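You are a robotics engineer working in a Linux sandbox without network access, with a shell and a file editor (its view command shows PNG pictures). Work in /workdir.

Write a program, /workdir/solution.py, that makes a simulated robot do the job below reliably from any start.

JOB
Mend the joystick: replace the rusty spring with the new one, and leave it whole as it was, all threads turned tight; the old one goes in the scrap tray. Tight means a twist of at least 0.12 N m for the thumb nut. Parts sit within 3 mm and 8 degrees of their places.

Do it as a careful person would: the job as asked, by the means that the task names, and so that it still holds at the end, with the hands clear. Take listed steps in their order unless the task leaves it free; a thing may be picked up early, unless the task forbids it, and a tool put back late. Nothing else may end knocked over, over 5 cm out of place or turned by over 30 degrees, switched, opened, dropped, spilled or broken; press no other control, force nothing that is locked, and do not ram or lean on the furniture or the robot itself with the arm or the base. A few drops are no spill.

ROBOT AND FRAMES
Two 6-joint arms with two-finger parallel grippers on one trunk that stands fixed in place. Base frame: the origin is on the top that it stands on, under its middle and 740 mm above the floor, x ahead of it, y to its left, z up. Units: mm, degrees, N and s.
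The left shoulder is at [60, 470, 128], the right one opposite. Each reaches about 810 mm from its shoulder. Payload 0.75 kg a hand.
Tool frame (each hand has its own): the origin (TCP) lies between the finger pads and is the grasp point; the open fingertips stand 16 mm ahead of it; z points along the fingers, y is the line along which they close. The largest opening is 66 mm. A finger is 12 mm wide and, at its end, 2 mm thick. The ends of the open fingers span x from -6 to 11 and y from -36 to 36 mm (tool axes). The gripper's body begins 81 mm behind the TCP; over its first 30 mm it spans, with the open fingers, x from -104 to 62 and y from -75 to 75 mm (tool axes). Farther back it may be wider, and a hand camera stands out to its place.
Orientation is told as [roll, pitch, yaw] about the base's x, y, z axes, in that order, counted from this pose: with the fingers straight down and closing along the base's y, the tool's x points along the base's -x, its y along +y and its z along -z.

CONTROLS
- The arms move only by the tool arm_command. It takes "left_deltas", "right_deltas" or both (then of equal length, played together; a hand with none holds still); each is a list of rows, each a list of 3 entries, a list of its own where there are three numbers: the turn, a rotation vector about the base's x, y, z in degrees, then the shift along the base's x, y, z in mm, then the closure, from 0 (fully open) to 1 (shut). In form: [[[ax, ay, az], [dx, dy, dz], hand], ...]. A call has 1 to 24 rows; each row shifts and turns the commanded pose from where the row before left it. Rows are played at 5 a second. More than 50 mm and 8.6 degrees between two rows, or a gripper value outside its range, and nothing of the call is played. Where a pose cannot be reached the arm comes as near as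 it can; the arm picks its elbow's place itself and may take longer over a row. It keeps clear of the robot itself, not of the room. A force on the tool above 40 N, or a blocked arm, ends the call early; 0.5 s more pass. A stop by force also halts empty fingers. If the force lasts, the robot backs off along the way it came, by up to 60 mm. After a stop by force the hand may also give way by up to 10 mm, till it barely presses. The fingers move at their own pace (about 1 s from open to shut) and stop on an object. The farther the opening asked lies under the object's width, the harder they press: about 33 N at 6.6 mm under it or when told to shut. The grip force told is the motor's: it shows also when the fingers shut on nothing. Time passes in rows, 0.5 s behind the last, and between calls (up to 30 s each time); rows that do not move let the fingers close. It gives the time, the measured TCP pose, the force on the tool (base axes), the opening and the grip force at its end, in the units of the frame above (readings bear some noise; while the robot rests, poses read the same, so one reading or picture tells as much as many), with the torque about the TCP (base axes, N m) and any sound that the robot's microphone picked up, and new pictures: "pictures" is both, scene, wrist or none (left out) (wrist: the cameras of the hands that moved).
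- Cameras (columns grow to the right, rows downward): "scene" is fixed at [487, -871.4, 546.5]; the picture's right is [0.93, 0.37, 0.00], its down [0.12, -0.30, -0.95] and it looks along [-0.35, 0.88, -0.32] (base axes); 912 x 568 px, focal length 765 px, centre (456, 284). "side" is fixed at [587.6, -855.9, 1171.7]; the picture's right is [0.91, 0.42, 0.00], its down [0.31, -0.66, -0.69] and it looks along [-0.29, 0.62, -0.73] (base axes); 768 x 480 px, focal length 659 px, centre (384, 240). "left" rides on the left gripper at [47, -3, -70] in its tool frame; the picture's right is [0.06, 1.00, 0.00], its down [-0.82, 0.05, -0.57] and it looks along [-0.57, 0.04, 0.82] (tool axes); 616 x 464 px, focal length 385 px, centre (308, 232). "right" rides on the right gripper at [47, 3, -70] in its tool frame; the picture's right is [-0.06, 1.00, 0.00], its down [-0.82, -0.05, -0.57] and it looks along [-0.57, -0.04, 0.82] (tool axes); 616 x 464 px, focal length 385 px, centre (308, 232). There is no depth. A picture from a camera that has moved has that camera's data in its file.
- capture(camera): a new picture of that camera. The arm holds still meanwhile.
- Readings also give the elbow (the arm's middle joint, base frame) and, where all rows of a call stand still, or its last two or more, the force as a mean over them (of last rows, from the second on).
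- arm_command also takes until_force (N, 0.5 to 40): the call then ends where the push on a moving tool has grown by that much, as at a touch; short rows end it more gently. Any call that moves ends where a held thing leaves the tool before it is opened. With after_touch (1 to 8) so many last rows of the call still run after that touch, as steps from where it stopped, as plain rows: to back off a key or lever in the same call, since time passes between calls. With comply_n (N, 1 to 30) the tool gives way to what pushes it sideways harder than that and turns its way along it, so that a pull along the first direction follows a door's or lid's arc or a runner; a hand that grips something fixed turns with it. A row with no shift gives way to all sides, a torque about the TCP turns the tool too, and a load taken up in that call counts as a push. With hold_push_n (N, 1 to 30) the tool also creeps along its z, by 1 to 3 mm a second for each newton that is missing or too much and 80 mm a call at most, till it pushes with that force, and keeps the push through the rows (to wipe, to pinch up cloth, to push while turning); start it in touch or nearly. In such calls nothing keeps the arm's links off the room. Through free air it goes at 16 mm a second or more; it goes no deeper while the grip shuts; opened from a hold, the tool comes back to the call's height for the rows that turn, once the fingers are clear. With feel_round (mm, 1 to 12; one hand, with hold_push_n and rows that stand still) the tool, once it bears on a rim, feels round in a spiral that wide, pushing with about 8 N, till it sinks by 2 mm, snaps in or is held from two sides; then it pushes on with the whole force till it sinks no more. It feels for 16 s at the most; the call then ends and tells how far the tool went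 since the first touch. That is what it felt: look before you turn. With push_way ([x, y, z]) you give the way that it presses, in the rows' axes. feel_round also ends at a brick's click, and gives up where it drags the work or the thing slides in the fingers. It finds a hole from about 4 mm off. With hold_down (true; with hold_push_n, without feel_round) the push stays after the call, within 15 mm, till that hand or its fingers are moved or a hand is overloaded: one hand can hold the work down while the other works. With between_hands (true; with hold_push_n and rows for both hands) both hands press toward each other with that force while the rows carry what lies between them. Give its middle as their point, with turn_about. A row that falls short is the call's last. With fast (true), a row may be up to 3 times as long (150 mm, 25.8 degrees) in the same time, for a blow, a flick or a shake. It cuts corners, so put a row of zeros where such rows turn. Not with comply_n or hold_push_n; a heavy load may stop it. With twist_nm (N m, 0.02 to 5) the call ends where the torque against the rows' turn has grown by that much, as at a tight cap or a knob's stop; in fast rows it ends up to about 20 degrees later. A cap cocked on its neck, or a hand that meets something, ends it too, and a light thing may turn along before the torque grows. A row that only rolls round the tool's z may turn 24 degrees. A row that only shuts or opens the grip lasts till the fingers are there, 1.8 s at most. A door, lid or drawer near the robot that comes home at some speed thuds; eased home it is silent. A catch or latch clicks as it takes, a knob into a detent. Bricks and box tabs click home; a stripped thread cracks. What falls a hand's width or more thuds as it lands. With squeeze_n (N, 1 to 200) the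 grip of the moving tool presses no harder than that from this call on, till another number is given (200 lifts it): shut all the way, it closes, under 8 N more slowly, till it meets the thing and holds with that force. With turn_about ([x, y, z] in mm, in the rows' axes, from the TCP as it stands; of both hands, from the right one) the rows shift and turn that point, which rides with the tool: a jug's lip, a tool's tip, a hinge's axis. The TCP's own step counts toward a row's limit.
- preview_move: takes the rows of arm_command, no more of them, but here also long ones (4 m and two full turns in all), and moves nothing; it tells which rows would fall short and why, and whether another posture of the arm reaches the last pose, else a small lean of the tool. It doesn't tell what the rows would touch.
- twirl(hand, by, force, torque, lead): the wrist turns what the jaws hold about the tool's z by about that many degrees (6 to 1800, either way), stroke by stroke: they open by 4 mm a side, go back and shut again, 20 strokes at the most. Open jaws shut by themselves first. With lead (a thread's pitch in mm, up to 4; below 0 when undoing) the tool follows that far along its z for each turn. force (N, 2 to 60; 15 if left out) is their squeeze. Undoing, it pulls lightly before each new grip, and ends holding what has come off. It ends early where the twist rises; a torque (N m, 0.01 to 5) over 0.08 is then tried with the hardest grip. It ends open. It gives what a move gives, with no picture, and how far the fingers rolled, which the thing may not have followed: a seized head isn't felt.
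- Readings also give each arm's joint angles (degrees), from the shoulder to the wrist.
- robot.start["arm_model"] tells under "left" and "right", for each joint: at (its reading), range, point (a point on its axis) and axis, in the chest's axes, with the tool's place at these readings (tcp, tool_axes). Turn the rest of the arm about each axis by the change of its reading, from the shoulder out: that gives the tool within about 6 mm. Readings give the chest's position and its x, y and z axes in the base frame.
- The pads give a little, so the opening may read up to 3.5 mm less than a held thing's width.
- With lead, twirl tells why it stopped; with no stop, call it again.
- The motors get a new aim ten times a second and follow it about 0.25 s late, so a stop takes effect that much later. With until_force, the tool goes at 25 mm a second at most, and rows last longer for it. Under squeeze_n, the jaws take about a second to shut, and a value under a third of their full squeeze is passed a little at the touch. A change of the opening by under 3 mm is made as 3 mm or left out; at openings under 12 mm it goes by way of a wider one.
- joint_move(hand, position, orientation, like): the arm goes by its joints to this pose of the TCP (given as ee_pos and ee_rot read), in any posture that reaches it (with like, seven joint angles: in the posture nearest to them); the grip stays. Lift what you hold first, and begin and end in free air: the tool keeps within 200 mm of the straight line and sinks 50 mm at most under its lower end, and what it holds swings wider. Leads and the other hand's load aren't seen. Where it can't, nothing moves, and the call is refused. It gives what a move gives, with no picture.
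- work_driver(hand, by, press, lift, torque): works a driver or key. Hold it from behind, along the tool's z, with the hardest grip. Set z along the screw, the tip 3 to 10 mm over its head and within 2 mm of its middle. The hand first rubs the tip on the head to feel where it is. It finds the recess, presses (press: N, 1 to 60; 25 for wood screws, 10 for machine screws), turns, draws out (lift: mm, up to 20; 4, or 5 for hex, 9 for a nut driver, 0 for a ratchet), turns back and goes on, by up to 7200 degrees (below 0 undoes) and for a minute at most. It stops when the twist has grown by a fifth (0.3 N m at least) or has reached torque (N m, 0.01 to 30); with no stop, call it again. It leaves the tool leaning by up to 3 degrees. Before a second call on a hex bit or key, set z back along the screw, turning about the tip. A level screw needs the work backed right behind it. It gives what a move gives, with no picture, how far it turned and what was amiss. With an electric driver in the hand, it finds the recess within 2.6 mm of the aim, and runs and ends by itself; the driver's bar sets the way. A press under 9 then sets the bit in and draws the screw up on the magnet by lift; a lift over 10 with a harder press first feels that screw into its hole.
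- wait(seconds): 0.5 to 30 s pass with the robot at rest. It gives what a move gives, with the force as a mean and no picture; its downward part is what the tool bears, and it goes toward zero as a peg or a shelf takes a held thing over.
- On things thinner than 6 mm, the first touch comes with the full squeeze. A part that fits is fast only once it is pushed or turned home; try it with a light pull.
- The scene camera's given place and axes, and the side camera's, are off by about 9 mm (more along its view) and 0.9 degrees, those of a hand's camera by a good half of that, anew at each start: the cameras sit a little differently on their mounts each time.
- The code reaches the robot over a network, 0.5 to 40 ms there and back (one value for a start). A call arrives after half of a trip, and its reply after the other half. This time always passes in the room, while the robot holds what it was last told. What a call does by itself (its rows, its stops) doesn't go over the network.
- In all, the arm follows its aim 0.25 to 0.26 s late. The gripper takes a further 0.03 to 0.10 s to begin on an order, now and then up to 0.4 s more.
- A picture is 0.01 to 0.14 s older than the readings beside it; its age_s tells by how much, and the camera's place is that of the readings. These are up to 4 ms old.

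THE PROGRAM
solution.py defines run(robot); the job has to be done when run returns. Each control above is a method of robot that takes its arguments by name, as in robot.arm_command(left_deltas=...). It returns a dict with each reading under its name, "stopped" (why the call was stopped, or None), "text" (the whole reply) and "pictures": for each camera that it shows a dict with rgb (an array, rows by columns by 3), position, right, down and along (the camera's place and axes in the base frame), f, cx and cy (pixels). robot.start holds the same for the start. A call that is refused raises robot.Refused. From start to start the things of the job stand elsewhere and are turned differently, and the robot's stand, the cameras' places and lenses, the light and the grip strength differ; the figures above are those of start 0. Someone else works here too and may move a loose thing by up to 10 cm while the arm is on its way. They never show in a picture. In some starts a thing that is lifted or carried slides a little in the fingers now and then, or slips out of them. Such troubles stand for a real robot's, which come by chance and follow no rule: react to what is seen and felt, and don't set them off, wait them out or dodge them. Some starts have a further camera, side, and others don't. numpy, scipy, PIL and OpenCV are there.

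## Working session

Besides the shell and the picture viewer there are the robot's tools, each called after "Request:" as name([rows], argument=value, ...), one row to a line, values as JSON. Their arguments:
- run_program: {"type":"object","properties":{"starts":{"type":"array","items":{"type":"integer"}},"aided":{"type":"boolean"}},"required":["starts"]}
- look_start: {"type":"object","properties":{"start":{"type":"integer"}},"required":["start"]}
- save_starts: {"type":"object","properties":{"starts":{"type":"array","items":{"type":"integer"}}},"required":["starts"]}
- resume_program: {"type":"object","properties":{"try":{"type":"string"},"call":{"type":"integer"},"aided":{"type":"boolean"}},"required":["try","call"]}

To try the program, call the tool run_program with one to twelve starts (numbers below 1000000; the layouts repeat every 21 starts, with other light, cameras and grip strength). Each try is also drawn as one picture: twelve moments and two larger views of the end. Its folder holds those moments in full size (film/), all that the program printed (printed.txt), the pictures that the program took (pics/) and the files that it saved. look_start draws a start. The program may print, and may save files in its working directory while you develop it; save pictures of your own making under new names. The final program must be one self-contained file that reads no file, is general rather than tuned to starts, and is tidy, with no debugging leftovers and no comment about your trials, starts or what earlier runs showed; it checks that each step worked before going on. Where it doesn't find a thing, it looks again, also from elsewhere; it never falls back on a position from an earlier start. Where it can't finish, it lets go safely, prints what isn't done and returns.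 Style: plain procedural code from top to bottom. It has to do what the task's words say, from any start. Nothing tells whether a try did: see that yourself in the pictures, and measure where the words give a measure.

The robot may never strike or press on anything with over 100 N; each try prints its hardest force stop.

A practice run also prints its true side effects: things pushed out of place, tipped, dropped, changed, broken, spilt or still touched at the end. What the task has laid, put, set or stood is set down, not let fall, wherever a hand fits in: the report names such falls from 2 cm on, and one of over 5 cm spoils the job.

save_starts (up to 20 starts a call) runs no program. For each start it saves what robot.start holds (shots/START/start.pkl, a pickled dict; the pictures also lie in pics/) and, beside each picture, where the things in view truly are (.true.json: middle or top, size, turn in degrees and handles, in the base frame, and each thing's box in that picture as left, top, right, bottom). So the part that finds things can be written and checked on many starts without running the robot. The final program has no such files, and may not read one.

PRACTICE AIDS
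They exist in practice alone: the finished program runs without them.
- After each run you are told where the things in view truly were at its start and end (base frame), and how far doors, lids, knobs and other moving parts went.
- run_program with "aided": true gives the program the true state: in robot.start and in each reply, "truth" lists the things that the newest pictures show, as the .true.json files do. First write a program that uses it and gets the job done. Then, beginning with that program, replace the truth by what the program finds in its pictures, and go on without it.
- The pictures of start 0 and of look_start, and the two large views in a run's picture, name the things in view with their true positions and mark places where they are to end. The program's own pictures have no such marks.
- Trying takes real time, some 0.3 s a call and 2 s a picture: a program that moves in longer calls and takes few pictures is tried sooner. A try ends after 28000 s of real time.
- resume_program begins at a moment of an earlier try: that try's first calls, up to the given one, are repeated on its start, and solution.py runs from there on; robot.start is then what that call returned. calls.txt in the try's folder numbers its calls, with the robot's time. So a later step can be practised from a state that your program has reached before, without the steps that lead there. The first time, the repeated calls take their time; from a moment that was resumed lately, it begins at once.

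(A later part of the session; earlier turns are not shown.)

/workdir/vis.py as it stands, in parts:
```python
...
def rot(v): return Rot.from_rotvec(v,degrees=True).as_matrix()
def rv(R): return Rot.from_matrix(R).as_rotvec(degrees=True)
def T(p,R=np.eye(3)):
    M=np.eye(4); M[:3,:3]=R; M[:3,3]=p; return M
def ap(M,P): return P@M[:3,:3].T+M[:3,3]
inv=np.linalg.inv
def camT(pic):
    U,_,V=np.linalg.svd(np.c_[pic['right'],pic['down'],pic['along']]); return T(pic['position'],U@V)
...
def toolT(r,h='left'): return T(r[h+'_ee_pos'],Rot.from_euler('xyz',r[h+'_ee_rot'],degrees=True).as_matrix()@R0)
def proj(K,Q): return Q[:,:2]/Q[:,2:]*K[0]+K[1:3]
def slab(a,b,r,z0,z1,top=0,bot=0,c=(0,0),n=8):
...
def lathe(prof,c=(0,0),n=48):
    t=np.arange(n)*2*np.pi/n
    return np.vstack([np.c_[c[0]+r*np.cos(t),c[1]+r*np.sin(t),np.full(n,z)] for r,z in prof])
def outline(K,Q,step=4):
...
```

View /workdir/tmp/a.png

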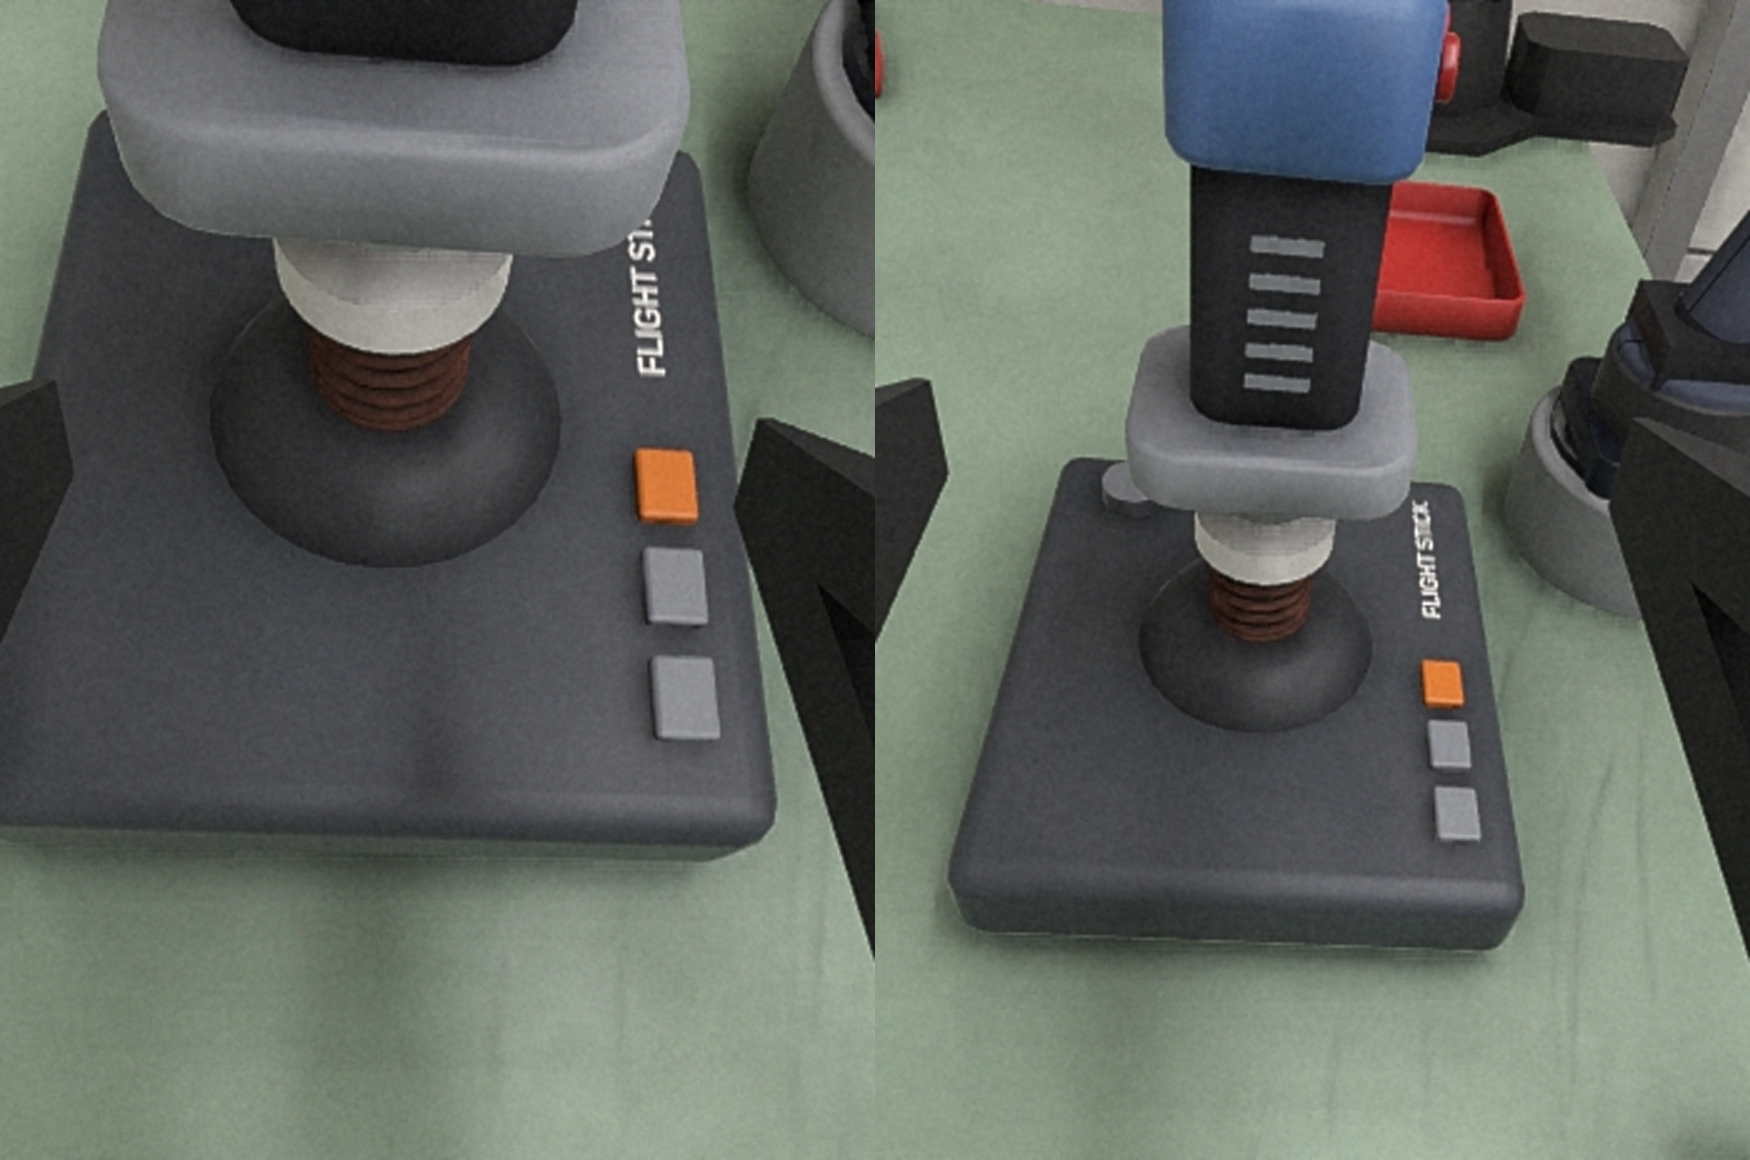

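```bash
cd /workdir; cat >> vis.py <<'EOF'
def prep(rgb):
    a=np.sqrt(cv2.GaussianBlur(rgb.astype(np.float32),(0,0),0.7)+8)*16
    m=a.mean(2,keepdims=True)
    return m+2.0*(a-m)
def sample(img,uv):
    return cv2.remap(img,uv[...,0].astype(np.float32),uv[...,1].astype(np.float32),cv2.INTER_LINEAR,borderMode=cv2.BORDER_REPLICATE)
def visible(K,pieces,block,step=4,margin=3):
    "pieces: list of camera-frame clouds, far to near"
    cover=block.copy(); out=[]
    H,W=cover.shape
    for k in range(len(pieces)-1,-1,-1):
        P,px,n,poly=outline(K,pieces[k],step)
        if len(P)==0: continue
        ok=(px>4).all(1)&(px[:,0]<W-5)&(px[:,1]<H-5)
        q=px[ok].round().astype(int); ok[ok]=cover[q[:,1],q[:,0]]==0
        out.append((P[ok],px[ok],n[ok],np.full(ok.sum(),k)))
        pl=np.clip(poly,-5000,5000).round().astype(np.int32)
        cv2.fillConvexPoly(cover,pl,1); cv2.polylines(cover,[pl],True,1,margin*2)
    return [np.concatenate(x) for x in zip(*out)]
def strength(img,px,n,reach):
    t=np.arange(-reach-1,reach+1.01,0.5)
    tan=np.c_[-n[:,1],n[:,0]]
    pr=sum(sample(img,px[:,None]+t[None,:,None]*n[:,None]+s*tan[:,None]) for s in (-1.5,0,1.5))/3
    g=np.linalg.norm(pr[:,4:]-pr[:,:-4],axis=2)/2
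    return t[2:-2],g
def edges(img,px,n,reach):
    t,g=strength(img,px,n,reach)
    peak=np.zeros_like(g); peak[:,1:-1]=np.where((g[:,1:-1]>=g[:,2:])&(g[:,1:-1]>g[:,:-2]),g[:,1:-1],0)
    j=np.clip((np.sqrt(peak)*np.exp(-0.5*(t/reach)**2)).argmax(1),1,len(t)-2); i=np.arange(len(j))
    a,b,c=g[i,j-1],g[i,j],g[i,j+1]
    return t[j]+0.25*np.clip((a-c)/np.minimum(a-2*b+c,-1e-6),-1,1),peak[i,j]
def jac(K,P,n,centre):
    "d(normal shift)/d(rotation about centre in rad, shift) of camera-frame points"
    g=np.c_[n,-(n*P[:,:2]).sum(1)/P[:,2]]*K[0]/P[:,2:]
    return np.c_[np.cross(P-centre,g),g]
def coarse(img,px,n,reach):
    gx=cv2.Sobel(img,cv2.CV_32F,1,0,ksize=3)/8; gy=cv2.Sobel(img,cv2.CV_32F,0,1,ksize=3)/8
    H,W=img.shape[:2]; best=np.zeros((2*reach+1,2*reach+1))
    b=(np.round(np.arctan2(n[:,1],n[:,0])/np.pi*8)%8).astype(int)
    for k in range(8):
        a=k*np.pi/8
        e=np.linalg.norm(gx*np.cos(a)+gy*np.sin(a),axis=2)-0.5*np.linalg.norm(-gx*np.sin(a)+gy*np.cos(a),axis=2)
        e=cv2.GaussianBlur(cv2.dilate(np.clip(e,0,10).astype(np.float32),np.ones((5,5))),(0,0),2)
        e=np.pad(e,reach)
        for x,y in px[b==k].round().astype(int): best+=e[y:y+2*reach+1,x:x+2*reach+1]
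    y,x=np.unravel_index(best.argmax(),best.shape)
    return np.array([x-reach,y-reach])
def track(K,img,cloud,M,block,reaches=(12,8,6,4,3,2,2),wide=0):
    "M: object in camera frame"
    if wide:
        P,px,n,_=visible(K,[ap(M,c) for c in cloud],block)
        d=coarse(img,px,n,wide); M=T([0,0,0],rot(np.degrees([-d[1]/K[0],d[0]/K[0],0])))@M
    for reach in reaches:
        P,px,n,k=visible(K,[ap(M,c) for c in cloud],block)
        d,s=edges(img,px,n,reach); c=P.mean(0); A=jac(K,P,n,c); x=np.zeros(6)
        for it in range(5):
            e=d-A@x; w=np.clip(s/8,0,1)**2/(1+(e/(0.25*reach))**2)**2
            x=np.linalg.solve(A.T@(A*w[:,None])+np.diag([1e3]*3+[.1]*3),A.T@(w*d))
        R=rot(np.degrees(x[:3])); M=T(c+x[3:]-R@c,R)@M
    return M,(px+d[:,None]*n,n,k,w,e)
def draw(rgb,K,pieces,block,sc=2,hits=None):
    im=cv2.resize(np.ascontiguousarray(rgb[:,:,::-1]),None,fx=sc,fy=sc,interpolation=cv2.INTER_CUBIC)
    P,px,n,k=visible(K,pieces,block,3)
    for p in px: cv2.circle(im,tuple(((p+0.5)*sc-0.5).round().astype(int)),1 if sc>2 else 0,(0,255,255),-1)
    return im
def Kof(pic): return np.array([pic['f'],pic['cx']-0.5,pic['cy']-0.5])
EOF
cat > shape.py <<'EOF'
from vis import *
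from scipy.optimize import least_squares
import sys
P0=dict(bh=30,br=8,bt=4,bb=2,ba=170,bw=150,dr=37,dz=30,ox=-20,oy=-58,oa=15,ob=12,oh=34,dx=20,kx=60,ky=50,kr=12,kh=38,
 cr=19,c1=88,ra=56,rb=68,rr=12,rt=2,rbt=1,ga=32,gb=40,gr=8,ha=44,hb=48,hr=9,ht=4,hbt=1,nr=10.5,n0=226,n1=237,er=9,ec=2,e1=254,f=385.3,k1=0)
def model(p):
    return [slab(p['ba'],p['bw'],p['br'],0,p['bh'],p['bt'],p['bb']),
     lathe([(p['dr'],p['bh']),(p['dr']*.7,p['bh']+12),(15,50)]),
     lathe([(p['kr'],p['bh']),(p['kr'],p['kh'])],(p['kx'],p['ky']))]+\
     [slab(p['oa'],p['ob'],1,p['bh'],p['oh'],c=(p['ox']-i*p['dx'],p['oy'])) for i in range(3)]+\
     [lathe([(15,50),(15,80)]),lathe([(p['cr'],80),(p['cr'],p['c1']),(13,96)]),lathe([(14,96),(14,112)]),
     slab(p['ra'],p['rb'],p['rr'],112,128,p['rt'],p['rbt']),slab(p['ga'],p['gb'],p['gr'],128,188),
     slab(p['ha'],p['hb'],p['hr'],188,220,p['ht'],p['hbt']),lathe([(p['nr'],p['n0']),(p['nr'],p['n1'])]),
     lathe([(p['er'],238),(p['er'],p['e1']-p['ec']),(p['er']-p['ec'],p['e1'])])]
block=np.zeros((464,616),np.uint8)
cv2.fillPoly(block,[np.array([(0,190),(170,135),(190,190),(80,464),(0,464)]),np.array([(616,215),(420,150),(405,205),(490,464),(616,464)])],1)
if __name__=='__main__':
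    views=[]
    for run in ['004_start1','004_start12']:
        log=pickle.load(open(f'runs/{run}/log.pkl','rb'))
        for i,r in enumerate(log):
            if 'left' in (r.get('pictures') or {}):
                pic=r['pictures']['left']; views.append(dict(r=r,pic=pic,img=prep(pic['rgb']),name=f'{run}_{i}'))
    WJ=T([150,100,0],rot([0,0,-90]))
    p=dict(P0)
    for v in views:
        v['M'],v['h']=track(Kof(v['pic']),v['img'],model(p),inv(camT(v['pic']))@WJ,block,wide=50)
    names=[k for k in p if k not in ('ba','bw','dz','k1','f','e1')]
    for it in range(5):
        K=np.array([p['f'],307.5,231.5]); m=model(p)
        for v in views: v['M'],v['h']=track(K,v['img'],m,v['M'],block,reaches=(6,4,3) if it<2 else (3,2))
        def dist(K,m,M,h):
            q,n,k,w,e=h; out=np.zeros(len(q))
            for j in np.unique(k):
                Q=ap(M,m[j]); u=proj(K,Q[Q[:,2]>8]); out[k==j]=(q[k==j]*n[k==j]).sum(1)-(n[k==j]@u.T).max(1)
            return out
        H=np.eye(len(names))*0.5; g=np.zeros(len(names))
        ms=[model({**p,a:p[a]+0.05}) for a in names]
        for v in views:
            e=dist(K,m,v['M'],v['h']); w=v['h'][3]
            A=np.array([(dist(K,mm,v['M'],v['h'])-e)/0.05 for mm in ms]).T
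            B=np.array([(dist(K,m,T(d[3:],rot(d[:3]))@v['M'],v['h'])-e)/0.01 for d in np.eye(6)*0.01]).T
            sw=np.sqrt(w)[:,None]; A=A*sw;B=B*sw;e=e*sw[:,0]
            Pj=B@np.linalg.pinv(B); A=A-Pj@A; e=e-Pj@e
            H+=A.T@A; g-=A.T@e
        x=np.linalg.solve(H,g)
        for a,d in zip(names,x): p[a]+=d
        print({a:round(float(p[a]),1) for a in names})
    for v in views:
        C=WJ@inv(v['M']); C0=camT(v['pic']); X=inv(toolT(v['r']))@C0; D=inv(toolT(v['r']))@C@inv(X)
        w=v['h'][3]; e=v['h'][4]
        print(v['name'],'tool-frame err',D[:3,3].round(1),rv(D[:3,:3]).round(2),'world',(toolT(v['r'])[:3,:3]@D[:3,3]).round(1),(toolT(v['r'])[:3,:3]@rv(D[:3,:3])).round(1),'inl %.2f rms %.2f'%((abs(e)<1).mean(),np.sqrt((w*e*e).sum()/w.sum())))
    pickle.dump((p,[(v['name'],v['M']) for v in views]),open('tmp/shape.pkl','wb'))
    cv2.imwrite('tmp/a.png',np.vstack([np.hstack([draw(v['pic']['rgb'],K,[ap(v['M'],c) for c in model(p)],block)[:,250:950] for v in vs]) for vs in ([views[3],views[6],views[8]],)]))
EOF
time python3 shape.py
```

```text
{'bh': 30.3, 'br': 7.7, 'bt': 4.1, 'bb': 2.9, 'dr': 36.8, 'ox': -20.0, 'oy': -57.8, 'oa': 14.8, 'ob': 11.4, 'oh': 34.6, 'dx': 20.0, 'kx': 59.9, 'ky': 49.9, 'kr': 11.9, 'kh': 38.3, 'cr': 19.3, 'c1': 87.9, 'ra': 56.2, 'rb': 68.1, 'rr': 12.8, 'rt': 2.7, 'rbt': 1.0, 'ga': 31.9, 'gb': 39.8, 'gr': 8.7, 'ha': 44.0, 'hb': 48.0, 'hr': 9.6, 'ht': 4.1, 'hbt': 1.7, 'nr': 10.5, 'n0': 226.1, 'n1': 237.0, 'er': 8.9, 'ec': 2.1}
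{'bh': 30.8, 'br': 7.5, 'bt': 4.4, 'bb': 3.5, 'dr': 36.6, 'ox': -19.7, 'oy': -57.6, 'oa': 14.8, 'ob': 10.9, 'oh': 35.2, 'dx': 20.3, 'kx': 59.9, 'ky': 49.8, 'kr': 11.9, 'kh': 38.5, 'cr': 19.6, 'c1': 87.8, 'ra': 56.4, 'rb': 68.3, 'rr': 13.5, 'rt': 3.2, 'rbt': 1.1, 'ga': 31.9, 'gb': 39.7, 'gr': 9.2, 'ha': 44.1, 'hb': 48.0, 'hr': 10.0, 'ht': 4.2, 'hbt': 2.3, 'nr': 10.5, 'n0': 226.1, 'n1': 236.8, 'er': 8.9, 'ec': 2.3}
{'bh': 31.1, 'br': 7.5, 'bt': 4.6, 'bb': 4.0, 'dr': 36.5, 'ox': -19.6, 'oy': -57.5, 'oa': 14.9, 'ob': 10.8, 'oh': 35.6, 'dx': 20.3, 'kx': 59.9, 'ky': 49.7, 'kr': 11.9, 'kh': 38.7, 'cr': 19.7, 'c1': 87.8, 'ra': 56.4, 'rb': 68.3, 'rr': 13.8, 'rt': 3.5, 'rbt': 1.2, 'ga': 31.8, 'gb': 39.7, 'gr': 9.4, 'ha': 44.1, 'hb': 48.0, 'hr': 10.2, 'ht': 4.2, 'hbt': 2.5, 'nr': 10.5, 'n0': 226.1, 'n1': 236.7, 'er': 8.9, 'ec': 2.4}
{'bh': 31.5, 'br': 7.6, 'bt': 4.9, 'bb': 4.3, 'dr': 36.4, 'ox': -19.8, 'oy': -57.4, 'oa': 14.9, 'ob': 10.6, 'oh': 36.0, 'dx': 20.3, 'kx': 59.9, 'ky': 49.6, 'kr': 11.9, 'kh': 38.8, 'cr': 19.7, 'c1': 87.8, 'ra': 56.5, 'rb': 68.4, 'rr': 14.0, 'rt': 3.8, 'rbt': 1.3, 'ga': 31.7, 'gb': 39.7, 'gr': 9.5, 'ha': 44.1, 'hb': 48.0, 'hr': 10.3, 'ht': 4.3, 'hbt': 2.6, 'nr': 10.6, 'n0': 226.1, 'n1': 236.5, 'er': 8.9, 'ec': 2.5}
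{'bh': 31.9, 'br': 7.5, 'bt': 5.2, 'bb': 4.8, 'dr': 36.3, 'ox': -20.0, 'oy': -57.4, 'oa': 14.8, 'ob': 10.5, 'oh': 36.5, 'dx': 20.3, 'kx': 59.9, 'ky': 49.5, 'kr': 11.8, 'kh': 39.0, 'cr': 19.7, 'c1': 87.8, 'ra': 56.6, 'rb': 68.5, 'rr': 14.2, 'rt': 3.9, 'rbt': 1.3, 'ga': 31.7, 'gb': 39.7, 'gr': 9.6, 'ha': 44.1, 'hb': 48.0, 'hr': 10.4, 'ht': 4.3, 'hbt': 2.8, 'nr': 10.6, 'n0': 226.1, 'n1': 236.5, 'er': 8.9, 'ec': 2.5}
004_start1_0 tool-frame err [ 5.5 10.1 -0.2] [-0.23  0.72 -2.97] world [10.   5.6  0.1] [ 0.8 -0.3  3. ] inl 0.92 rms 0.23
004_start1_1 tool-frame err [-6.8 10.3  2. ] [-1.47 -0.26 -1.59] world [ 6.9 10.3 -1.8] [ 1.5 -0.3  1.6] inl 0.92 rms 0.17
004_start1_2 tool-frame err [-7.3  0.5  1.3] [-0.22 -1.88 -1.52] world [-0.4  7.3 -1.1] [1.9 0.2 1.5] inl 0.93 rms 0.20
004_start1_3 tool-frame err [-3.1  3.1  2.5] [-1.02 -2.67 -1.47] world [-3.1 -0.1 -4. ] [2.7 1.8 0.1] inl 0.92 rms 0.23
004_start1_4 tool-frame err [0.4 6.  1.8] [-1.86 -1.98 -1.33] world [-6.  -1.8 -0.6] [ 2.   2.1 -0.9] inl 0.92 rms 0.24
004_start1_5 tool-frame err [3.8 5.6 1.7] [-1.74 -1.2  -1.3 ] world [-5.6 -3.4  2.3] [ 1.2  2.  -0.8] inl 0.92 rms 0.23
004_start1_6 tool-frame err [6.  6.  2.3] [-1.82 -1.83 -1.03] world [-6.1 -5.1  3.8] [ 1.8  1.8 -1. ] inl 0.64 rms 0.28
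004_start1_7 tool-frame err [-0.2  6.   5.1] [-1.86 -0.83 -1.69] world [-6.  -5.  -1.3] [ 0.8  2.  -1.5] inl 0.88 rms 0.24
004_start1_8 tool-frame err [3.5 5.  6.9] [-1.89 -1.22 -1.97] world [-4.9 -7.5  2.1] [ 1.2  2.3 -1.5] inl 0.79 rms 0.24
004_start1_9 tool-frame err [0.  7.2 0.8] [-2.1   0.46 -1.83] world [-7.2 -0.8 -0.4] [-0.5  2.6 -0.9] inl 0.83 rms 0.19
004_start1_10 tool-frame err [-6.3  5.8  3.9] [-1.58 -1.65 -2.08] world [-5.9 -0.1 -7.4] [ 1.6  2.6 -0.3] inl 0.91 rms 0.22
004_start1_12 tool-frame err [-4.8 10.7  2.2] [-1.19 -0.34 -2.96] world [ 4.8 10.8 -2.1] [ 1.2 -0.4  3. ] inl 0.95 rms 0.14
004_start1_13 tool-frame err [-2.5 10.2 -0.4] [-1.72 -1.89 -2.44] world [ 2.  10.2 -1.4] [ 3.  -1.9  0.6] inl 0.88 rms 0.23
004_start1_14 tool-frame err [ 1.   9.2 -1.9] [-1.77 -0.69 -1.96] world [0.9 9.2 2. ] [ 2.6 -0.7 -0.3] inl 0.76 rms 0.26
004_start1_15 tool-frame err [ 0.9  8.5 -1.7] [-1.79 -0.36 -1.94] world [0.8 8.5 1.8] [ 2.6 -0.3 -0.3] inl 0.76 rms 0.23
004_start1_16 tool-frame err [ 0.5  9.  -0.6] [-1.71 -0.33 -1.85] world [0.1 9.  0.8] [ 2.5 -0.3 -0.3] inl 0.75 rms 0.21
004_start1_17 tool-frame err [-3.6  9.9 -0.2] [-1.81 -0.95 -2.39] world [ 2.1 10.  -2.6] [ 3.  -0.9 -0.2] inl 0.88 rms 0.26
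004_start1_18 tool-frame err [-5.5  9.6  2. ] [-1.4   0.4  -2.28] world [ 5.6  9.5 -1.9] [1.4 0.4 2.3] inl 0.91 rms 0.19
004_start1_19 tool-frame err [3.6 9.6 1.3] [-0.32  0.72 -2.94] world [ 9.6  3.7 -1.3] [ 0.8 -0.4  2.9] inl 0.92 rms 0.22
004_start1_20 tool-frame err [ 2.8 -0.7  1. ] [ 1.2  -0.58 -2.74] world [ 2.8  0.8 -1.1] [1.3 0.5 2.7] inl 0.89 rms 0.22
004_start12_0 tool-frame err [ 3.1 -1.6 -4.4] [-1.69  1.37 -2.  ] world [-1.6  3.   4.5] [ 1.4 -1.7  2. ] inl 0.94 rms 0.23
004_start12_1 tool-frame err [-2.2 -5.5 -4. ] [-0.54 -1.62 -1.88] world [ 2.1 -5.5  3.9] [ 0.5 -1.7  1.9] inl 0.88 rms 0.20
004_start12_2 tool-frame err [  1.9 -10.8  -4.9] [ 2.13 -0.57 -1.8 ] world [10.8 -2.1  4.9] [ 0.6 -2.2  1.7] inl 0.95 rms 0.23
004_start12_3 tool-frame err [ 0.8 -8.  -1.3] [ 0.59 -1.7   0.44] world [8.  0.6 1.4] [ 1.7 -0.7  0.2] inl 0.90 rms 0.23
004_start12_4 tool-frame err [ 1.1 -4.7 -0.8] [-0.27 -1.54  0.54] world [4.7 0.1 1.3] [ 1.5 -0.3 -0.5] inl 0.93 rms 0.25
004_start12_5 tool-frame err [ 1.6 -2.4 -0. ] [-1.   -1.49  0.78] world [ 2.4 -0.8  1.4] [ 1.5 -0.2 -1.2] inl 0.82 rms 0.24
004_start12_6 tool-frame err [ 5.4 -0.8 -1.3] [-1.62 -2.69  0.89] world [ 0.7 -1.7  5.3] [ 2.7  0.1 -1.8] inl 0.60 rms 0.25
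004_start12_7 tool-frame err [0.6 0.7 1. ] [-2.15 -1.19  0.09] world [-0.7 -1.1  0.4] [ 1.2  0.3 -2.1] inl 0.84 rms 0.25
004_start12_8 tool-frame err [ 0.5 -1.2  1.2] [-2.22 -2.76 -0.49] world [ 1.2 -1.2  0.3] [ 2.8  0.9 -2.1] inl 0.77 rms 0.25
004_start12_9 tool-frame err [-2.6 -2.4 -2.2] [-1.49 -1.26  0.23] world [ 2.3  3.3 -1.1] [ 1.3  0.6 -1.4] inl 0.84 rms 0.19
004_start12_10 tool-frame err [-0.8 -6.3 -1. ] [-0.05 -1.79  0.24] world [ 6.3  1.4 -0.2] [ 1.8 -0.2 -0.2] inl 0.87 rms 0.23
004_start12_12 tool-frame err [-1.7 -5.5 -3.1] [-0.68 -1.64 -2.06] world [ 1.7 -5.6  3.1] [ 0.7 -1.7  2.1] inl 0.93 rms 0.19
004_start12_13 tool-frame err [-0.  -6.2 -1.9] [-1.31 -1.95 -2.33] world [ 1.4 -6.2  1.3] [ 2.6 -1.9  0.8] inl 0.85 rms 0.21
004_start12_14 tool-frame err [-0.2 -3.2 -2.7] [ 0.79 -1.19  0.84] world [ 2.3 -3.2  1.4] [-1.1 -1.2  0.1] inl 0.55 rms 0.23
004_start12_15 tool-frame err [-0.1 -4.2 -0.1] [-2.04 -1.53 -1.9 ] world [ 0.2 -4.2 -0. ] [ 2.7 -1.5 -0.6] inl 0.70 rms 0.25
004_start12_16 tool-frame err [-0.7 -3.3  0.4] [-2.12 -1.46 -1.56] world [ 0.1 -3.3 -0.8] [ 2.5 -1.4 -0.8] inl 0.66 rms 0.20
004_start12_17 tool-frame err [-1.1 -6.1 -1.7] [-1.41 -1.32 -2.53] world [ 2.1 -6.1 -0.1] [ 2.9 -1.3  0.2] inl 0.78 rms 0.24
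004_start12_18 tool-frame err [-2.  -5.8 -4.1] [-0.53 -1.52 -2.01] world [ 2.  -5.8  4.1] [ 0.5 -1.5  2. ] inl 0.88 rms 0.22
004_start12_19 tool-frame err [ 3.1 -1.9 -3.8] [-1.71  1.04 -2.14] world [-1.9  3.   3.9] [ 1.1 -1.7  2.1] inl 0.94 rms 0.22
004_start12_20 tool-frame err [ 7.  -7.1 -4.7] [ 1.02  2.13 -2.17] world [7.  7.1 4.8] [ 1.1 -2.2  2.1] inl 0.91 rms 0.23
real	0m16.223s
user	0m18.934s
sys	0m1.351s
```

View /workdir/tmp/a.png

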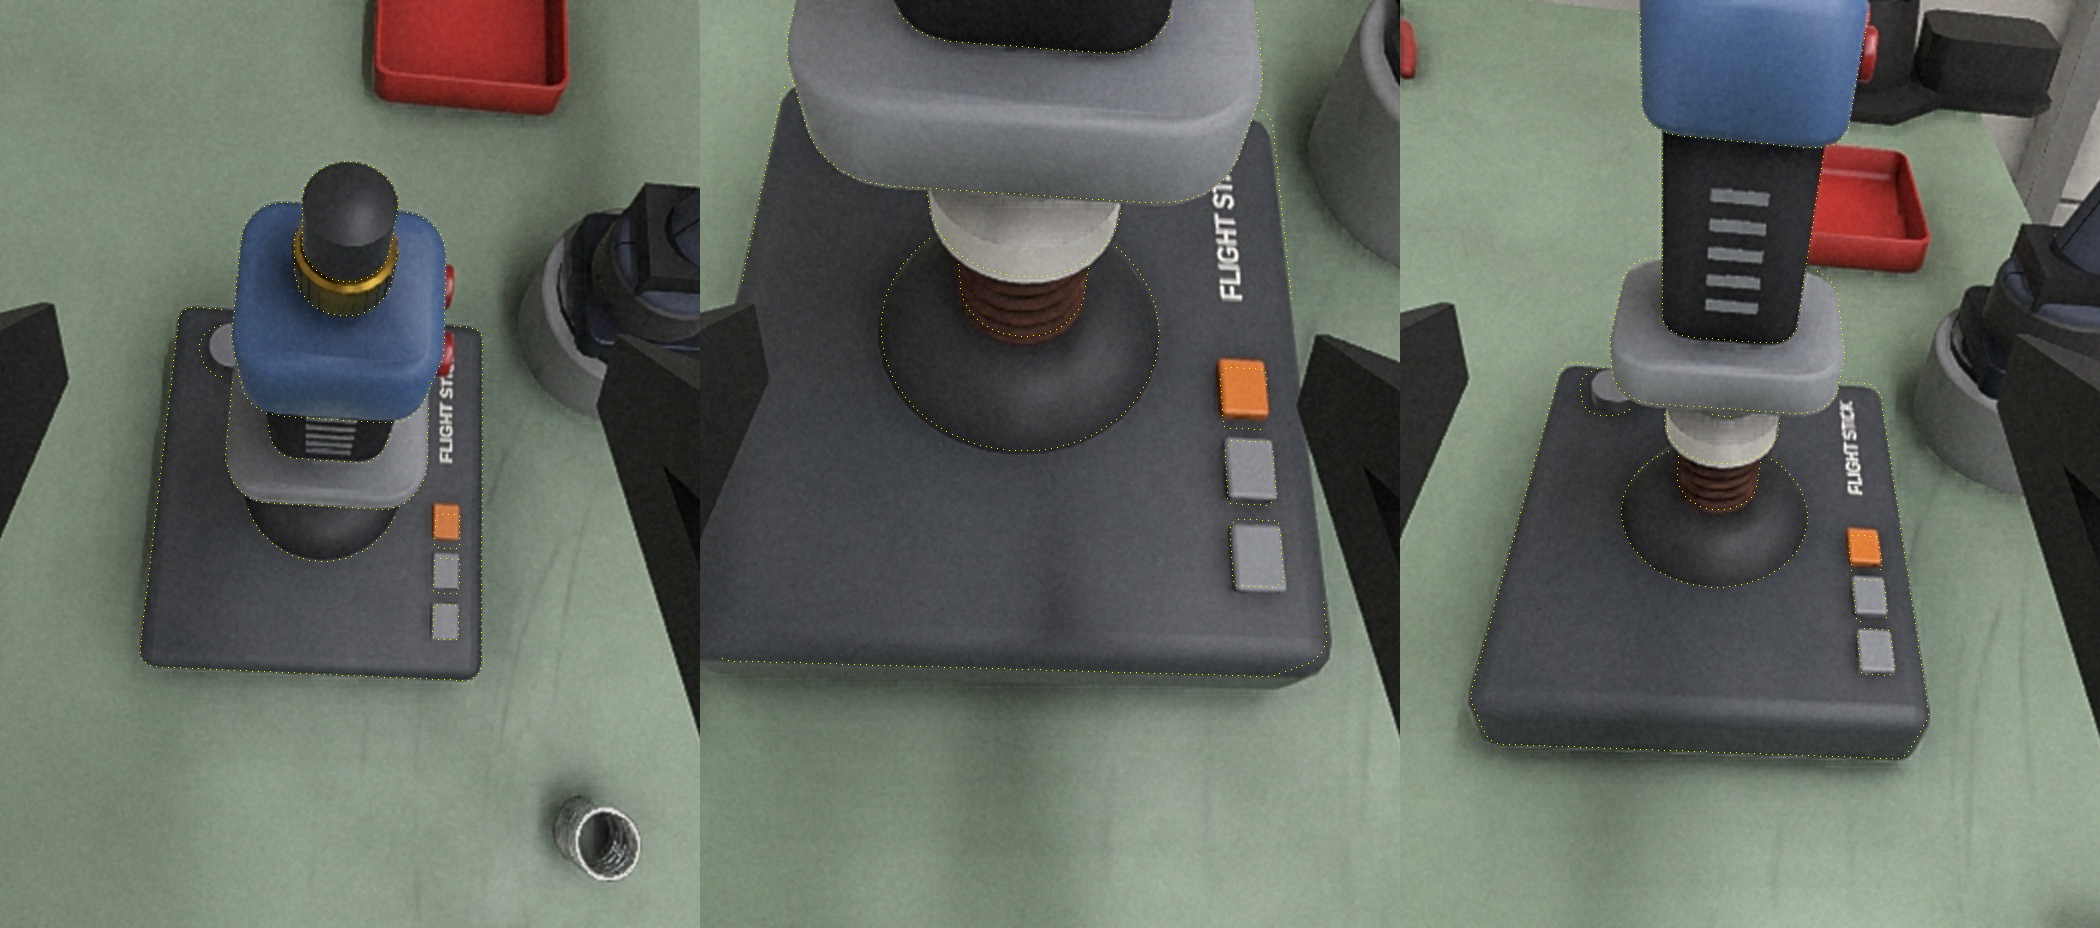

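```bash
cd /workdir; python3 - <<'EOF'
import re
s=open('shape.py').read()
s=s.replace("bh=30,br=8,bt=4,bb=2","bh=35,br=7,bt=6,bb=4").replace("dr=37","dr=35.5").replace("oh=34","oh=38").replace("kh=38","kh=43").replace("oy=-58","oy=-57").replace("ob=12","ob=11").replace("rr=12,rt=2","rr=14,rt=4").replace("gr=8","gr=10").replace("hr=9","hr=10").replace("hbt=1","hbt=3")
s=s.replace("lathe([(p['kr'],p['bh']),(p['kr'],p['kh'])]","lathe([(p['kr'],p['kh']-0.1),(p['kr'],p['kh'])]").replace("1,p['bh'],p['oh']","1,p['oh']-0.5,p['oh']").replace("range(5):\n        K","range(14):\n        K").replace("p['bh']+12","p['bh']+9")
s=s.replace("print({a:","if it%4==1: print({a:").replace("print(v['name'],'tool","if 'start12' not in v['name']: print(v['name'],'tool")
open('shape.py','w').write(s)
EOF
time python3 shape.py
```

```text
{'bh': 34.8, 'br': 7.3, 'bt': 6.9, 'bb': 4.8, 'dr': 36.0, 'ox': -19.5, 'oy': -56.7, 'oa': 15.1, 'ob': 11.2, 'oh': 38.8, 'dx': 20.6, 'kx': 60.0, 'ky': 50.2, 'kr': 12.0, 'kh': 42.4, 'cr': 19.6, 'c1': 87.8, 'ra': 56.5, 'rb': 68.8, 'rr': 14.6, 'rt': 4.1, 'rbt': 0.9, 'ga': 31.8, 'gb': 40.0, 'gr': 10.2, 'ha': 44.2, 'hb': 48.3, 'hr': 10.4, 'ht': 4.1, 'hbt': 3.3, 'nr': 10.6, 'n0': 226.0, 'n1': 236.7, 'er': 9.0, 'ec': 2.5}
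{'bh': 34.6, 'br': 7.5, 'bt': 7.1, 'bb': 5.6, 'dr': 36.1, 'ox': -18.8, 'oy': -56.7, 'oa': 15.1, 'ob': 11.2, 'oh': 38.6, 'dx': 20.9, 'kx': 59.9, 'ky': 50.4, 'kr': 12.0, 'kh': 42.1, 'cr': 19.8, 'c1': 87.1, 'ra': 56.6, 'rb': 68.9, 'rr': 14.6, 'rt': 4.1, 'rbt': 0.9, 'ga': 31.6, 'gb': 40.1, 'gr': 10.2, 'ha': 44.2, 'hb': 48.3, 'hr': 10.5, 'ht': 4.3, 'hbt': 3.2, 'nr': 10.6, 'n0': 226.0, 'n1': 236.4, 'er': 9.0, 'ec': 2.8}
{'bh': 34.5, 'br': 7.5, 'bt': 7.0, 'bb': 6.2, 'dr': 36.1, 'ox': -17.3, 'oy': -56.7, 'oa': 15.1, 'ob': 11.2, 'oh': 38.4, 'dx': 21.6, 'kx': 59.9, 'ky': 50.4, 'kr': 12.0, 'kh': 42.1, 'cr': 20.0, 'c1': 86.9, 'ra': 56.7, 'rb': 68.9, 'rr': 14.6, 'rt': 4.0, 'rbt': 0.9, 'ga': 31.5, 'gb': 40.1, 'gr': 10.2, 'ha': 44.2, 'hb': 48.3, 'hr': 10.5, 'ht': 4.3, 'hbt': 3.1, 'nr': 10.7, 'n0': 226.0, 'n1': 236.3, 'er': 9.0, 'ec': 2.8}
{'bh': 34.5, 'br': 7.5, 'bt': 6.9, 'bb': 5.5, 'dr': 36.1, 'ox': -16.5, 'oy': -56.7, 'oa': 15.2, 'ob': 11.3, 'oh': 38.4, 'dx': 22.0, 'kx': 59.8, 'ky': 50.4, 'kr': 12.1, 'kh': 42.5, 'cr': 20.0, 'c1': 86.9, 'ra': 56.7, 'rb': 68.9, 'rr': 14.6, 'rt': 4.0, 'rbt': 0.9, 'ga': 31.4, 'gb': 40.2, 'gr': 10.2, 'ha': 44.3, 'hb': 48.4, 'hr': 10.5, 'ht': 4.4, 'hbt': 3.1, 'nr': 10.7, 'n0': 226.0, 'n1': 236.2, 'er': 9.0, 'ec': 2.8}
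004_start1_0 tool-frame err [ 6.6 10.1 -0.9] [-0.21  0.42 -2.93] world [10.1  6.7  0.8] [ 0.5 -0.2  2.9] inl 0.95 rms 0.18
004_start1_1 tool-frame err [-6.4 10.4  1.2] [-1.46 -0.37 -1.57] world [ 6.5 10.3 -1. ] [ 1.4 -0.4  1.6] inl 0.92 rms 0.17
004_start1_2 tool-frame err [-6.7  0.4  0.2] [-0.23 -2.02 -1.47] world [-0.4  6.7  0. ] [2.  0.2 1.5] inl 0.95 rms 0.21
004_start1_3 tool-frame err [-3.1  3.   1.1] [-1.07 -2.45 -1.45] world [-3.   1.  -3.1] [2.4 1.8 0. ] inl 0.95 rms 0.20
004_start1_4 tool-frame err [0.4 6.  0.6] [-1.88 -1.68 -1.31] world [-6.  -0.7 -0.1] [ 1.7  2.1 -0.9] inl 0.97 rms 0.20
004_start1_5 tool-frame err [4.1 5.5 0.7] [-1.78 -0.96 -1.25] world [-5.6 -2.7  3.1] [ 1.   2.  -0.9] inl 0.96 rms 0.21
004_start1_6 tool-frame err [4.5 6.1 2.6] [-1.9   0.   -1.23] world [-6.1 -4.6  2.5] [ 0.  2. -1.] inl 0.92 rms 0.20
004_start1_7 tool-frame err [0.1 6.  3.8] [-1.91 -0.52 -1.67] world [-6.  -3.8 -0.6] [ 0.5  2.  -1.5] inl 0.97 rms 0.18
004_start1_8 tool-frame err [1.8 5.2 5.4] [-1.78 -0.09 -2.02] world [-5.2 -5.7  0.7] [ 0.1  2.3 -1.4] inl 0.90 rms 0.18
004_start1_9 tool-frame err [2.4 7.4 1.2] [-2.06  0.31 -1.74] world [-7.4 -2.4  1.5] [-0.3  2.5 -0.9] inl 0.82 rms 0.19
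004_start1_10 tool-frame err [-6.4  5.8  2.7] [-1.62 -1.43 -2.05] world [-5.8  1.  -6.8] [ 1.4  2.6 -0.3] inl 0.96 rms 0.19
004_start1_12 tool-frame err [-5.7  9.5  1.5] [-1.47  0.05 -1.33] world [ 5.7  9.5 -1.4] [1.5 0.  1.3] inl 0.75 rms 0.27
004_start1_13 tool-frame err [-2.5 10.1 -1.2] [-1.79 -1.73 -2.38] world [ 2.5 10.1 -0.9] [ 3.  -1.7  0.5] inl 0.84 rms 0.21
004_start1_14 tool-frame err [ 1.   9.2 -2.1] [-1.82 -0.87 -2.06] world [1.  9.2 2.1] [ 2.7 -0.8 -0.3] inl 0.83 rms 0.22
004_start1_15 tool-frame err [ 1.3  8.4 -3.2] [-1.74 -0.2  -2.06] world [1.8 8.4 2.9] [ 2.7 -0.2 -0.2] inl 0.79 rms 0.22
004_start1_16 tool-frame err [ 0.4  8.6 -2. ] [-1.81  0.19 -1.99] world [1.3 8.6 1.5] [ 2.7  0.2 -0.3] inl 0.90 rms 0.22
004_start1_17 tool-frame err [-4.1  9.8 -0.5] [-1.84 -0.59 -2.44] world [ 2.6  9.9 -2.9] [ 3.1 -0.6 -0.1] inl 0.88 rms 0.21
004_start1_18 tool-frame err [-5.   9.5  1.2] [-1.41  0.28 -2.27] world [ 5.1  9.5 -1.1] [1.4 0.3 2.3] inl 0.90 rms 0.19
004_start1_19 tool-frame err [4.2 9.7 0.3] [-0.31  0.57 -2.92] world [ 9.6  4.3 -0.4] [ 0.6 -0.4  2.9] inl 0.92 rms 0.19
004_start1_20 tool-frame err [ 3.3 -0.8  0.3] [ 1.18 -0.71 -2.71] world [ 3.3  0.9 -0.4] [1.2 0.6 2.7] inl 0.93 rms 0.21
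real	0m26.484s
user	0m36.692s
sys	0m1.220s
```

```bash
cd /workdir; cat > kin.py <<'EOF'
from vis import *
def chain(model,q):
    "axes and points of the joints in base frame, and tool pose"
    M=T([0,0,128.]); ax=[];pt=[]
    for j in (0,1,3,4,5,6):
        a=np.array(model['axis'][j]); p=np.array(model['point'][j]); a=a/np.linalg.norm(a)
        ax.append(M[:3,:3]@a); pt.append(ap(M,p))
        R=rot(a*(q[j]-model['at'][j])); M=M@T(p-R@p,R)
    return np.array(ax),np.array(pt),M@T(model['tcp'],np.array(model['tool_axes']).T)
EOF
cat > t1.py <<'EOF'
from kin import *
np.set_printoptions(linewidth=200,suppress=True,precision=2)
p,vs=pickle.load(open('tmp/shape.pkl','rb'))
WJ=T([150,100,0],rot([0,0,-90]))
for run,s in (('004_start1',1),('004_start12',12)):
    model=pickle.load(open(f'shots/{s}/start.pkl','rb'))['arm_model']['left']
    log=pickle.load(open(f'runs/{run}/log.pkl','rb'))
    A=[];b=[];nm=[]
    for name,M in vs:
        if name.rsplit('_',1)[0]!=run: continue
        r=log[int(name.rsplit('_',1)[1])]; pic=r['pictures']['left']
        C=WJ@inv(M); C0=camT(pic); W=toolT(r); X=inv(W)@C0; Wt=C@inv(X)
        ax,pt,F=chain(model,r['left_joint angles'])
        tcp=W[:3,3]; R=W[:3,:3]
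        Jm=np.vstack([np.cross(ax,tcp-pt).T*np.pi/180,ax.T])
        cam=np.block([[R,np.zeros((3,3))],[np.zeros((3,3)),R]])
        # gravity torque: masses at elbow, wrist, hand
        pts=[(pt[2],0.8,1),((pt[2]+pt[4])/2,0.6,2),(pt[4],0.3,3),(ap(W,np.array([-10,0,-110.])),0.7,5)]
        tau=np.array([sum(m*9.81*np.cross(c-pt[j],[0,0,-1])@ax[j]/1000 for c,m,l in pts if l>=j) for j in range(6)])
        A.append(np.c_[Jm,cam,Jm[:,1:5]*tau[1:5]]); b.append(np.r_[Wt[:3,3]-tcp,rv(Wt[:3,:3]@R.T)]); nm.append((name,(F[:3,3]-tcp),tau,r['left_joint angles']))
    A=np.array(A);b=np.array(b); w=np.array([1,1,1,3,3,3.])
    for n in (12,16):
        AA=(A[:,:,:n]*w[:,None]).reshape(-1,n); x=np.linalg.solve(AA.T@AA+0.05*np.eye(n),AA.T@(b*w).ravel())
        e=b-A[:,:,:n]@x; print(run,n,x,'rms',e.std(0))
    for a,ee in zip(nm,e): print(a[0],ee,'fk',a[1].round(1),'tau',a[2].round(1))
EOF
python3 t1.py
```

```text
004_start1 12 [-0.51  0.16 -0.5  -0.46  1.68  0.54 -1.01  4.24  2.36 -0.56 -0.72 -1.2 ] rms [0.95 0.99 2.01 0.39 0.45 0.42]
004_start1 16 [-0.48  0.58 -0.23 -0.49  1.8   0.54 -0.91  4.38  2.25 -0.49 -0.55 -1.23 -0.06 -0.12  0.39  0.57] rms [1.04 1.06 1.9  0.4  0.39 0.41]
004_start1_0 [ 2.42  2.26  1.38 -0.51  0.36  0.53] fk [-0.4  0.2 -0. ] tau [ 0.   5.3  3.7 -0.   0.1  0. ]
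004_start1_1 [ 2.05  0.49 -0.67 -0.45  0.27 -0.85] fk [-0.1 -0.4 -0. ] tau [ 0.   6.   3.6  0.1  0.  -0. ]
004_start1_2 [ 0.41  0.39  0.42  0.08 -0.14 -0.97] fk [-0.5  0.  -0.4] tau [ 0.   6.   3.5  0.  -0.1  0. ]
004_start1_3 [ 0.85  0.33  0.89  0.35 -0.1  -0.08] fk [-0.   0.4 -0.4] tau [ 0.   1.3  4.2 -0.2  0.3  0. ]
004_start1_4 [-0.45  0.53  2.49  0.16  0.05 -0.32] fk [ 0.1  0.1 -0.6] tau [ 0.   1.1  4.2 -0.3  0.2 -0. ]
004_start1_5 [ 0.67  0.19  3.74  0.22 -0.16 -0.05] fk [-0.   0.2 -0.2] tau [ 0.   1.3  3.9 -0.2  0.   0. ]
004_start1_6 [-0.59 -0.15  1.2   0.14 -0.05 -0.35] fk [ 0.1  0.2 -0.4] tau [ 0.   1.4  3.3 -0.2 -0.2  0. ]
004_start1_7 [-0.85  0.28 -3.52  0.71  0.4  -0.32] fk [ 0.1  0.  -0.2] tau [ 0.   0.8  3.6 -0.3 -0.4  0. ]
004_start1_8 [ 0.66 -3.12 -0.72 -0.26  0.49  0.07] fk [-0.2  0.1  0.1] tau [ 0.  -0.4  3.6 -0.5 -0.3  0. ]
004_start1_9 [-1.25  0.04  1.33 -0.86  0.27 -0.09] fk [-0.4 -0.1 -0. ] tau [ 0.  -0.2  3.6 -0.4 -0.1  0. ]
004_start1_10 [-0.49  1.39 -3.91 -0.35  0.53  0.15] fk [-0.5 -0.1  0.3] tau [ 0.   0.2  4.2 -0.3  0.2  0. ]
004_start1_12 [ 1.67 -0.65 -1.03 -0.45  0.6  -1.09] fk [ 0.1 -0.3 -0.2] tau [ 0.   6.2  3.6  0.1  0.  -0. ]
004_start1_13 [-0.18 -0.45 -0.39  0.27 -0.97  0.07] fk [-0.  -0.3  0.2] tau [ 0.   7.3  3.5 -0.3 -0.1  0. ]
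004_start1_14 [-1.23 -1.14  1.75  0.19 -0.29 -0.17] fk [ 0.2 -0.1  0.3] tau [ 0.   7.8  3.5 -0.4 -0.2  0. ]
004_start1_15 [-0.33 -1.33  2.12  0.23  0.18 -0.11] fk [ 0.1 -0.2  0.1] tau [ 0.   7.9  3.4 -0.3 -0.3 -0. ]
004_start1_16 [-0.73 -0.7   0.5   0.29  0.44 -0.22] fk [-0.  -0.   0.3] tau [ 0.   8.   3.3 -0.3 -0.3 -0. ]
004_start1_17 [ 0.26 -0.91 -2.87  0.44  0.19  0.04] fk [0.4 0.1 0. ] tau [ 0.   7.9  3.5 -0.4 -0.2 -0. ]
004_start1_18 [ 0.61 -0.33 -0.69 -0.5   0.93 -0.14] fk [-0.1 -0.   0.2] tau [ 0.   6.1  3.6  0.1  0.  -0. ]
004_start1_19 [ 1.66 -0.4   0.04 -0.31  0.29  0.5 ] fk [-0.1 -0.2  0. ] tau [ 0.   6.1  3.6 -0.   0.1  0. ]
004_start1_20 [ 0.57 -0.27  0.16  0.27  0.28  0.26] fk [0.4 0.1 0.3] tau [ 0.   6.1  3.5 -0.1 -0.   0. ]
004_start12 12 [ 0.61  0.34 -0.57 -2.39  0.59  1.06  2.88 -6.71 -3.71  0.11  0.1  -0.63] rms [0.67 0.57 1.07 0.29 0.13 0.13]
004_start12 16 [ 0.66  0.78 -0.54 -2.51  0.66  0.94  2.94 -6.55 -4.02  0.19  0.22 -0.75 -0.06 -0.05 -0.21  0.1 ] rms [0.67 0.66 0.77 0.28 0.17 0.12]
004_start12_0 [ 0.72  0.92  0.52 -0.21  0.27 -0.04] fk [ 0.  -0.   0.2] tau [ 0.   5.3  3.7 -0.   0.1  0. ]
004_start12_1 [ 0.85  0.4   0.15 -0.18  0.22 -0.1 ] fk [-0.1 -0.  -0.1] tau [ 0.   6.   3.6  0.1  0.  -0. ]
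004_start12_2 [ 0.85 -0.14  1.23  0.02  0.26 -0.24] fk [-0.5 -0.1 -0.3] tau [ 0.   6.   3.5  0.  -0.1  0. ]
004_start12_3 [ 0.3   0.35  0.5   0.05 -0.05 -0.03] fk [-0.2 -0.2  0.2] tau [ 0.   1.3  4.2 -0.2  0.3 -0. ]
004_start12_4 [-0.12  0.22 -0.02 -0.07  0.09  0.06] fk [-0.3  0.2 -0.6] tau [ 0.   1.1  4.2 -0.3  0.2  0. ]
004_start12_5 [-0.36 -0.22 -0.5   0.07  0.07 -0.09] fk [-0.1  0.3 -0.3] tau [ 0.   1.3  3.9 -0.2  0.   0. ]
004_start12_6 [-0.6  -0.4  -0.29  0.02 -0.   -0.06] fk [-0.1  0.1 -0.4] tau [ 0.   1.4  3.3 -0.2 -0.2  0. ]
004_start12_7 [-0.9  -0.41 -0.75  0.19  0.14 -0.11] fk [-0.3 -0.2  0.3] tau [ 0.   0.8  3.6 -0.3 -0.4  0. ]
004_start12_8 [-1.06 -0.66 -1.39 -0.15 -0.15  0.09] fk [-0.1 -0.  -0.3] tau [ 0.  -0.4  3.6 -0.5 -0.3  0. ]
004_start12_9 [ 0.08 -1.95  1.79  1.11 -0.04 -0.39] fk [-0.2 -0.1  0.2] tau [ 0.  -0.1  3.6 -0.4 -0.1  0. ]
004_start12_10 [-0.49  0.4  -0.51 -0.17  0.02  0.01] fk [-0.  -0.  -0.6] tau [ 0.   0.2  4.2 -0.3  0.2 -0. ]
004_start12_12 [ 0.8   0.03 -0.55 -0.15  0.2   0.06] fk [0.2 0.4 0. ] tau [ 0.   6.2  3.6  0.1  0.  -0. ]
004_start12_13 [-0.23 -1.04  0.71  0.06 -0.06  0.04] fk [-0.3  0.   0. ] tau [ 0.   7.4  3.5 -0.3 -0.1 -0. ]
004_start12_14 [ 0.16 -1.    0.33  0.05  0.33  0.02] fk [-0.2  0.2 -0.1] tau [ 0.   7.8  3.5 -0.3 -0.2 -0. ]
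004_start12_15 [-0.68 -0.78  0.43  0.12  0.04 -0.06] fk [-0.2 -0.3 -0. ] tau [ 0.   7.9  3.4 -0.3 -0.3 -0. ]
004_start12_16 [-0.7  -0.57 -1.28  0.05  0.35 -0.01] fk [ 0.3 -0.1 -0.2] tau [ 0.   8.   3.3 -0.3 -0.3 -0. ]
004_start12_17 [ 0.79 -0.98 -0.08  0.1   0.47  0.1 ] fk [-0.1 -0.1 -0.1] tau [ 0.   7.9  3.5 -0.4 -0.2 -0. ]
004_start12_18 [ 0.67  0.02  0.3  -0.15  0.31 -0.02] fk [-0.1  0.4  0.1] tau [ 0.   6.1  3.6  0.1  0.  -0. ]
004_start12_19 [ 0.74  0.25  0.29 -0.21  0.25  0.13] fk [0.1 0.1 0.2] tau [ 0.   6.1  3.6 -0.   0.1  0. ]
004_start12_20 [ 1.04  0.19  0.87 -0.09  0.37  0.09] fk [-0.   0.   0.3] tau [ 0.   6.1  3.5 -0.1 -0.   0. ]
```

```bash
cd /workdir; python3 - <<'EOF'
import cv2, numpy as np
ims=[cv2.imread(f'runs/003_start1/pics/0{i}_left.png') for i in ('70','67','66')]
ims=[cv2.resize((255*(i/255.)**0.5).astype(np.uint8)[120:],None,fx=1.5,fy=1.5,interpolation=cv2.INTER_CUBIC) for i in ims]
a=cv2.imread('runs/004_start1/pics/021_scene.png')
b=cv2.imread('shots/0/pics/000_scene.png')[150:470,300:640]
b=cv2.resize((255*(b/255.)**0.5).astype(np.uint8),(548,516),interpolation=cv2.INTER_CUBIC)
c=np.zeros_like(ims[0]); c[:,:548]=b
cv2.imwrite('tmp/a.png',np.vstack([np.hstack(ims[:2]),np.hstack([ims[2],c])]))
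EOF
```

```text
(no output)
```

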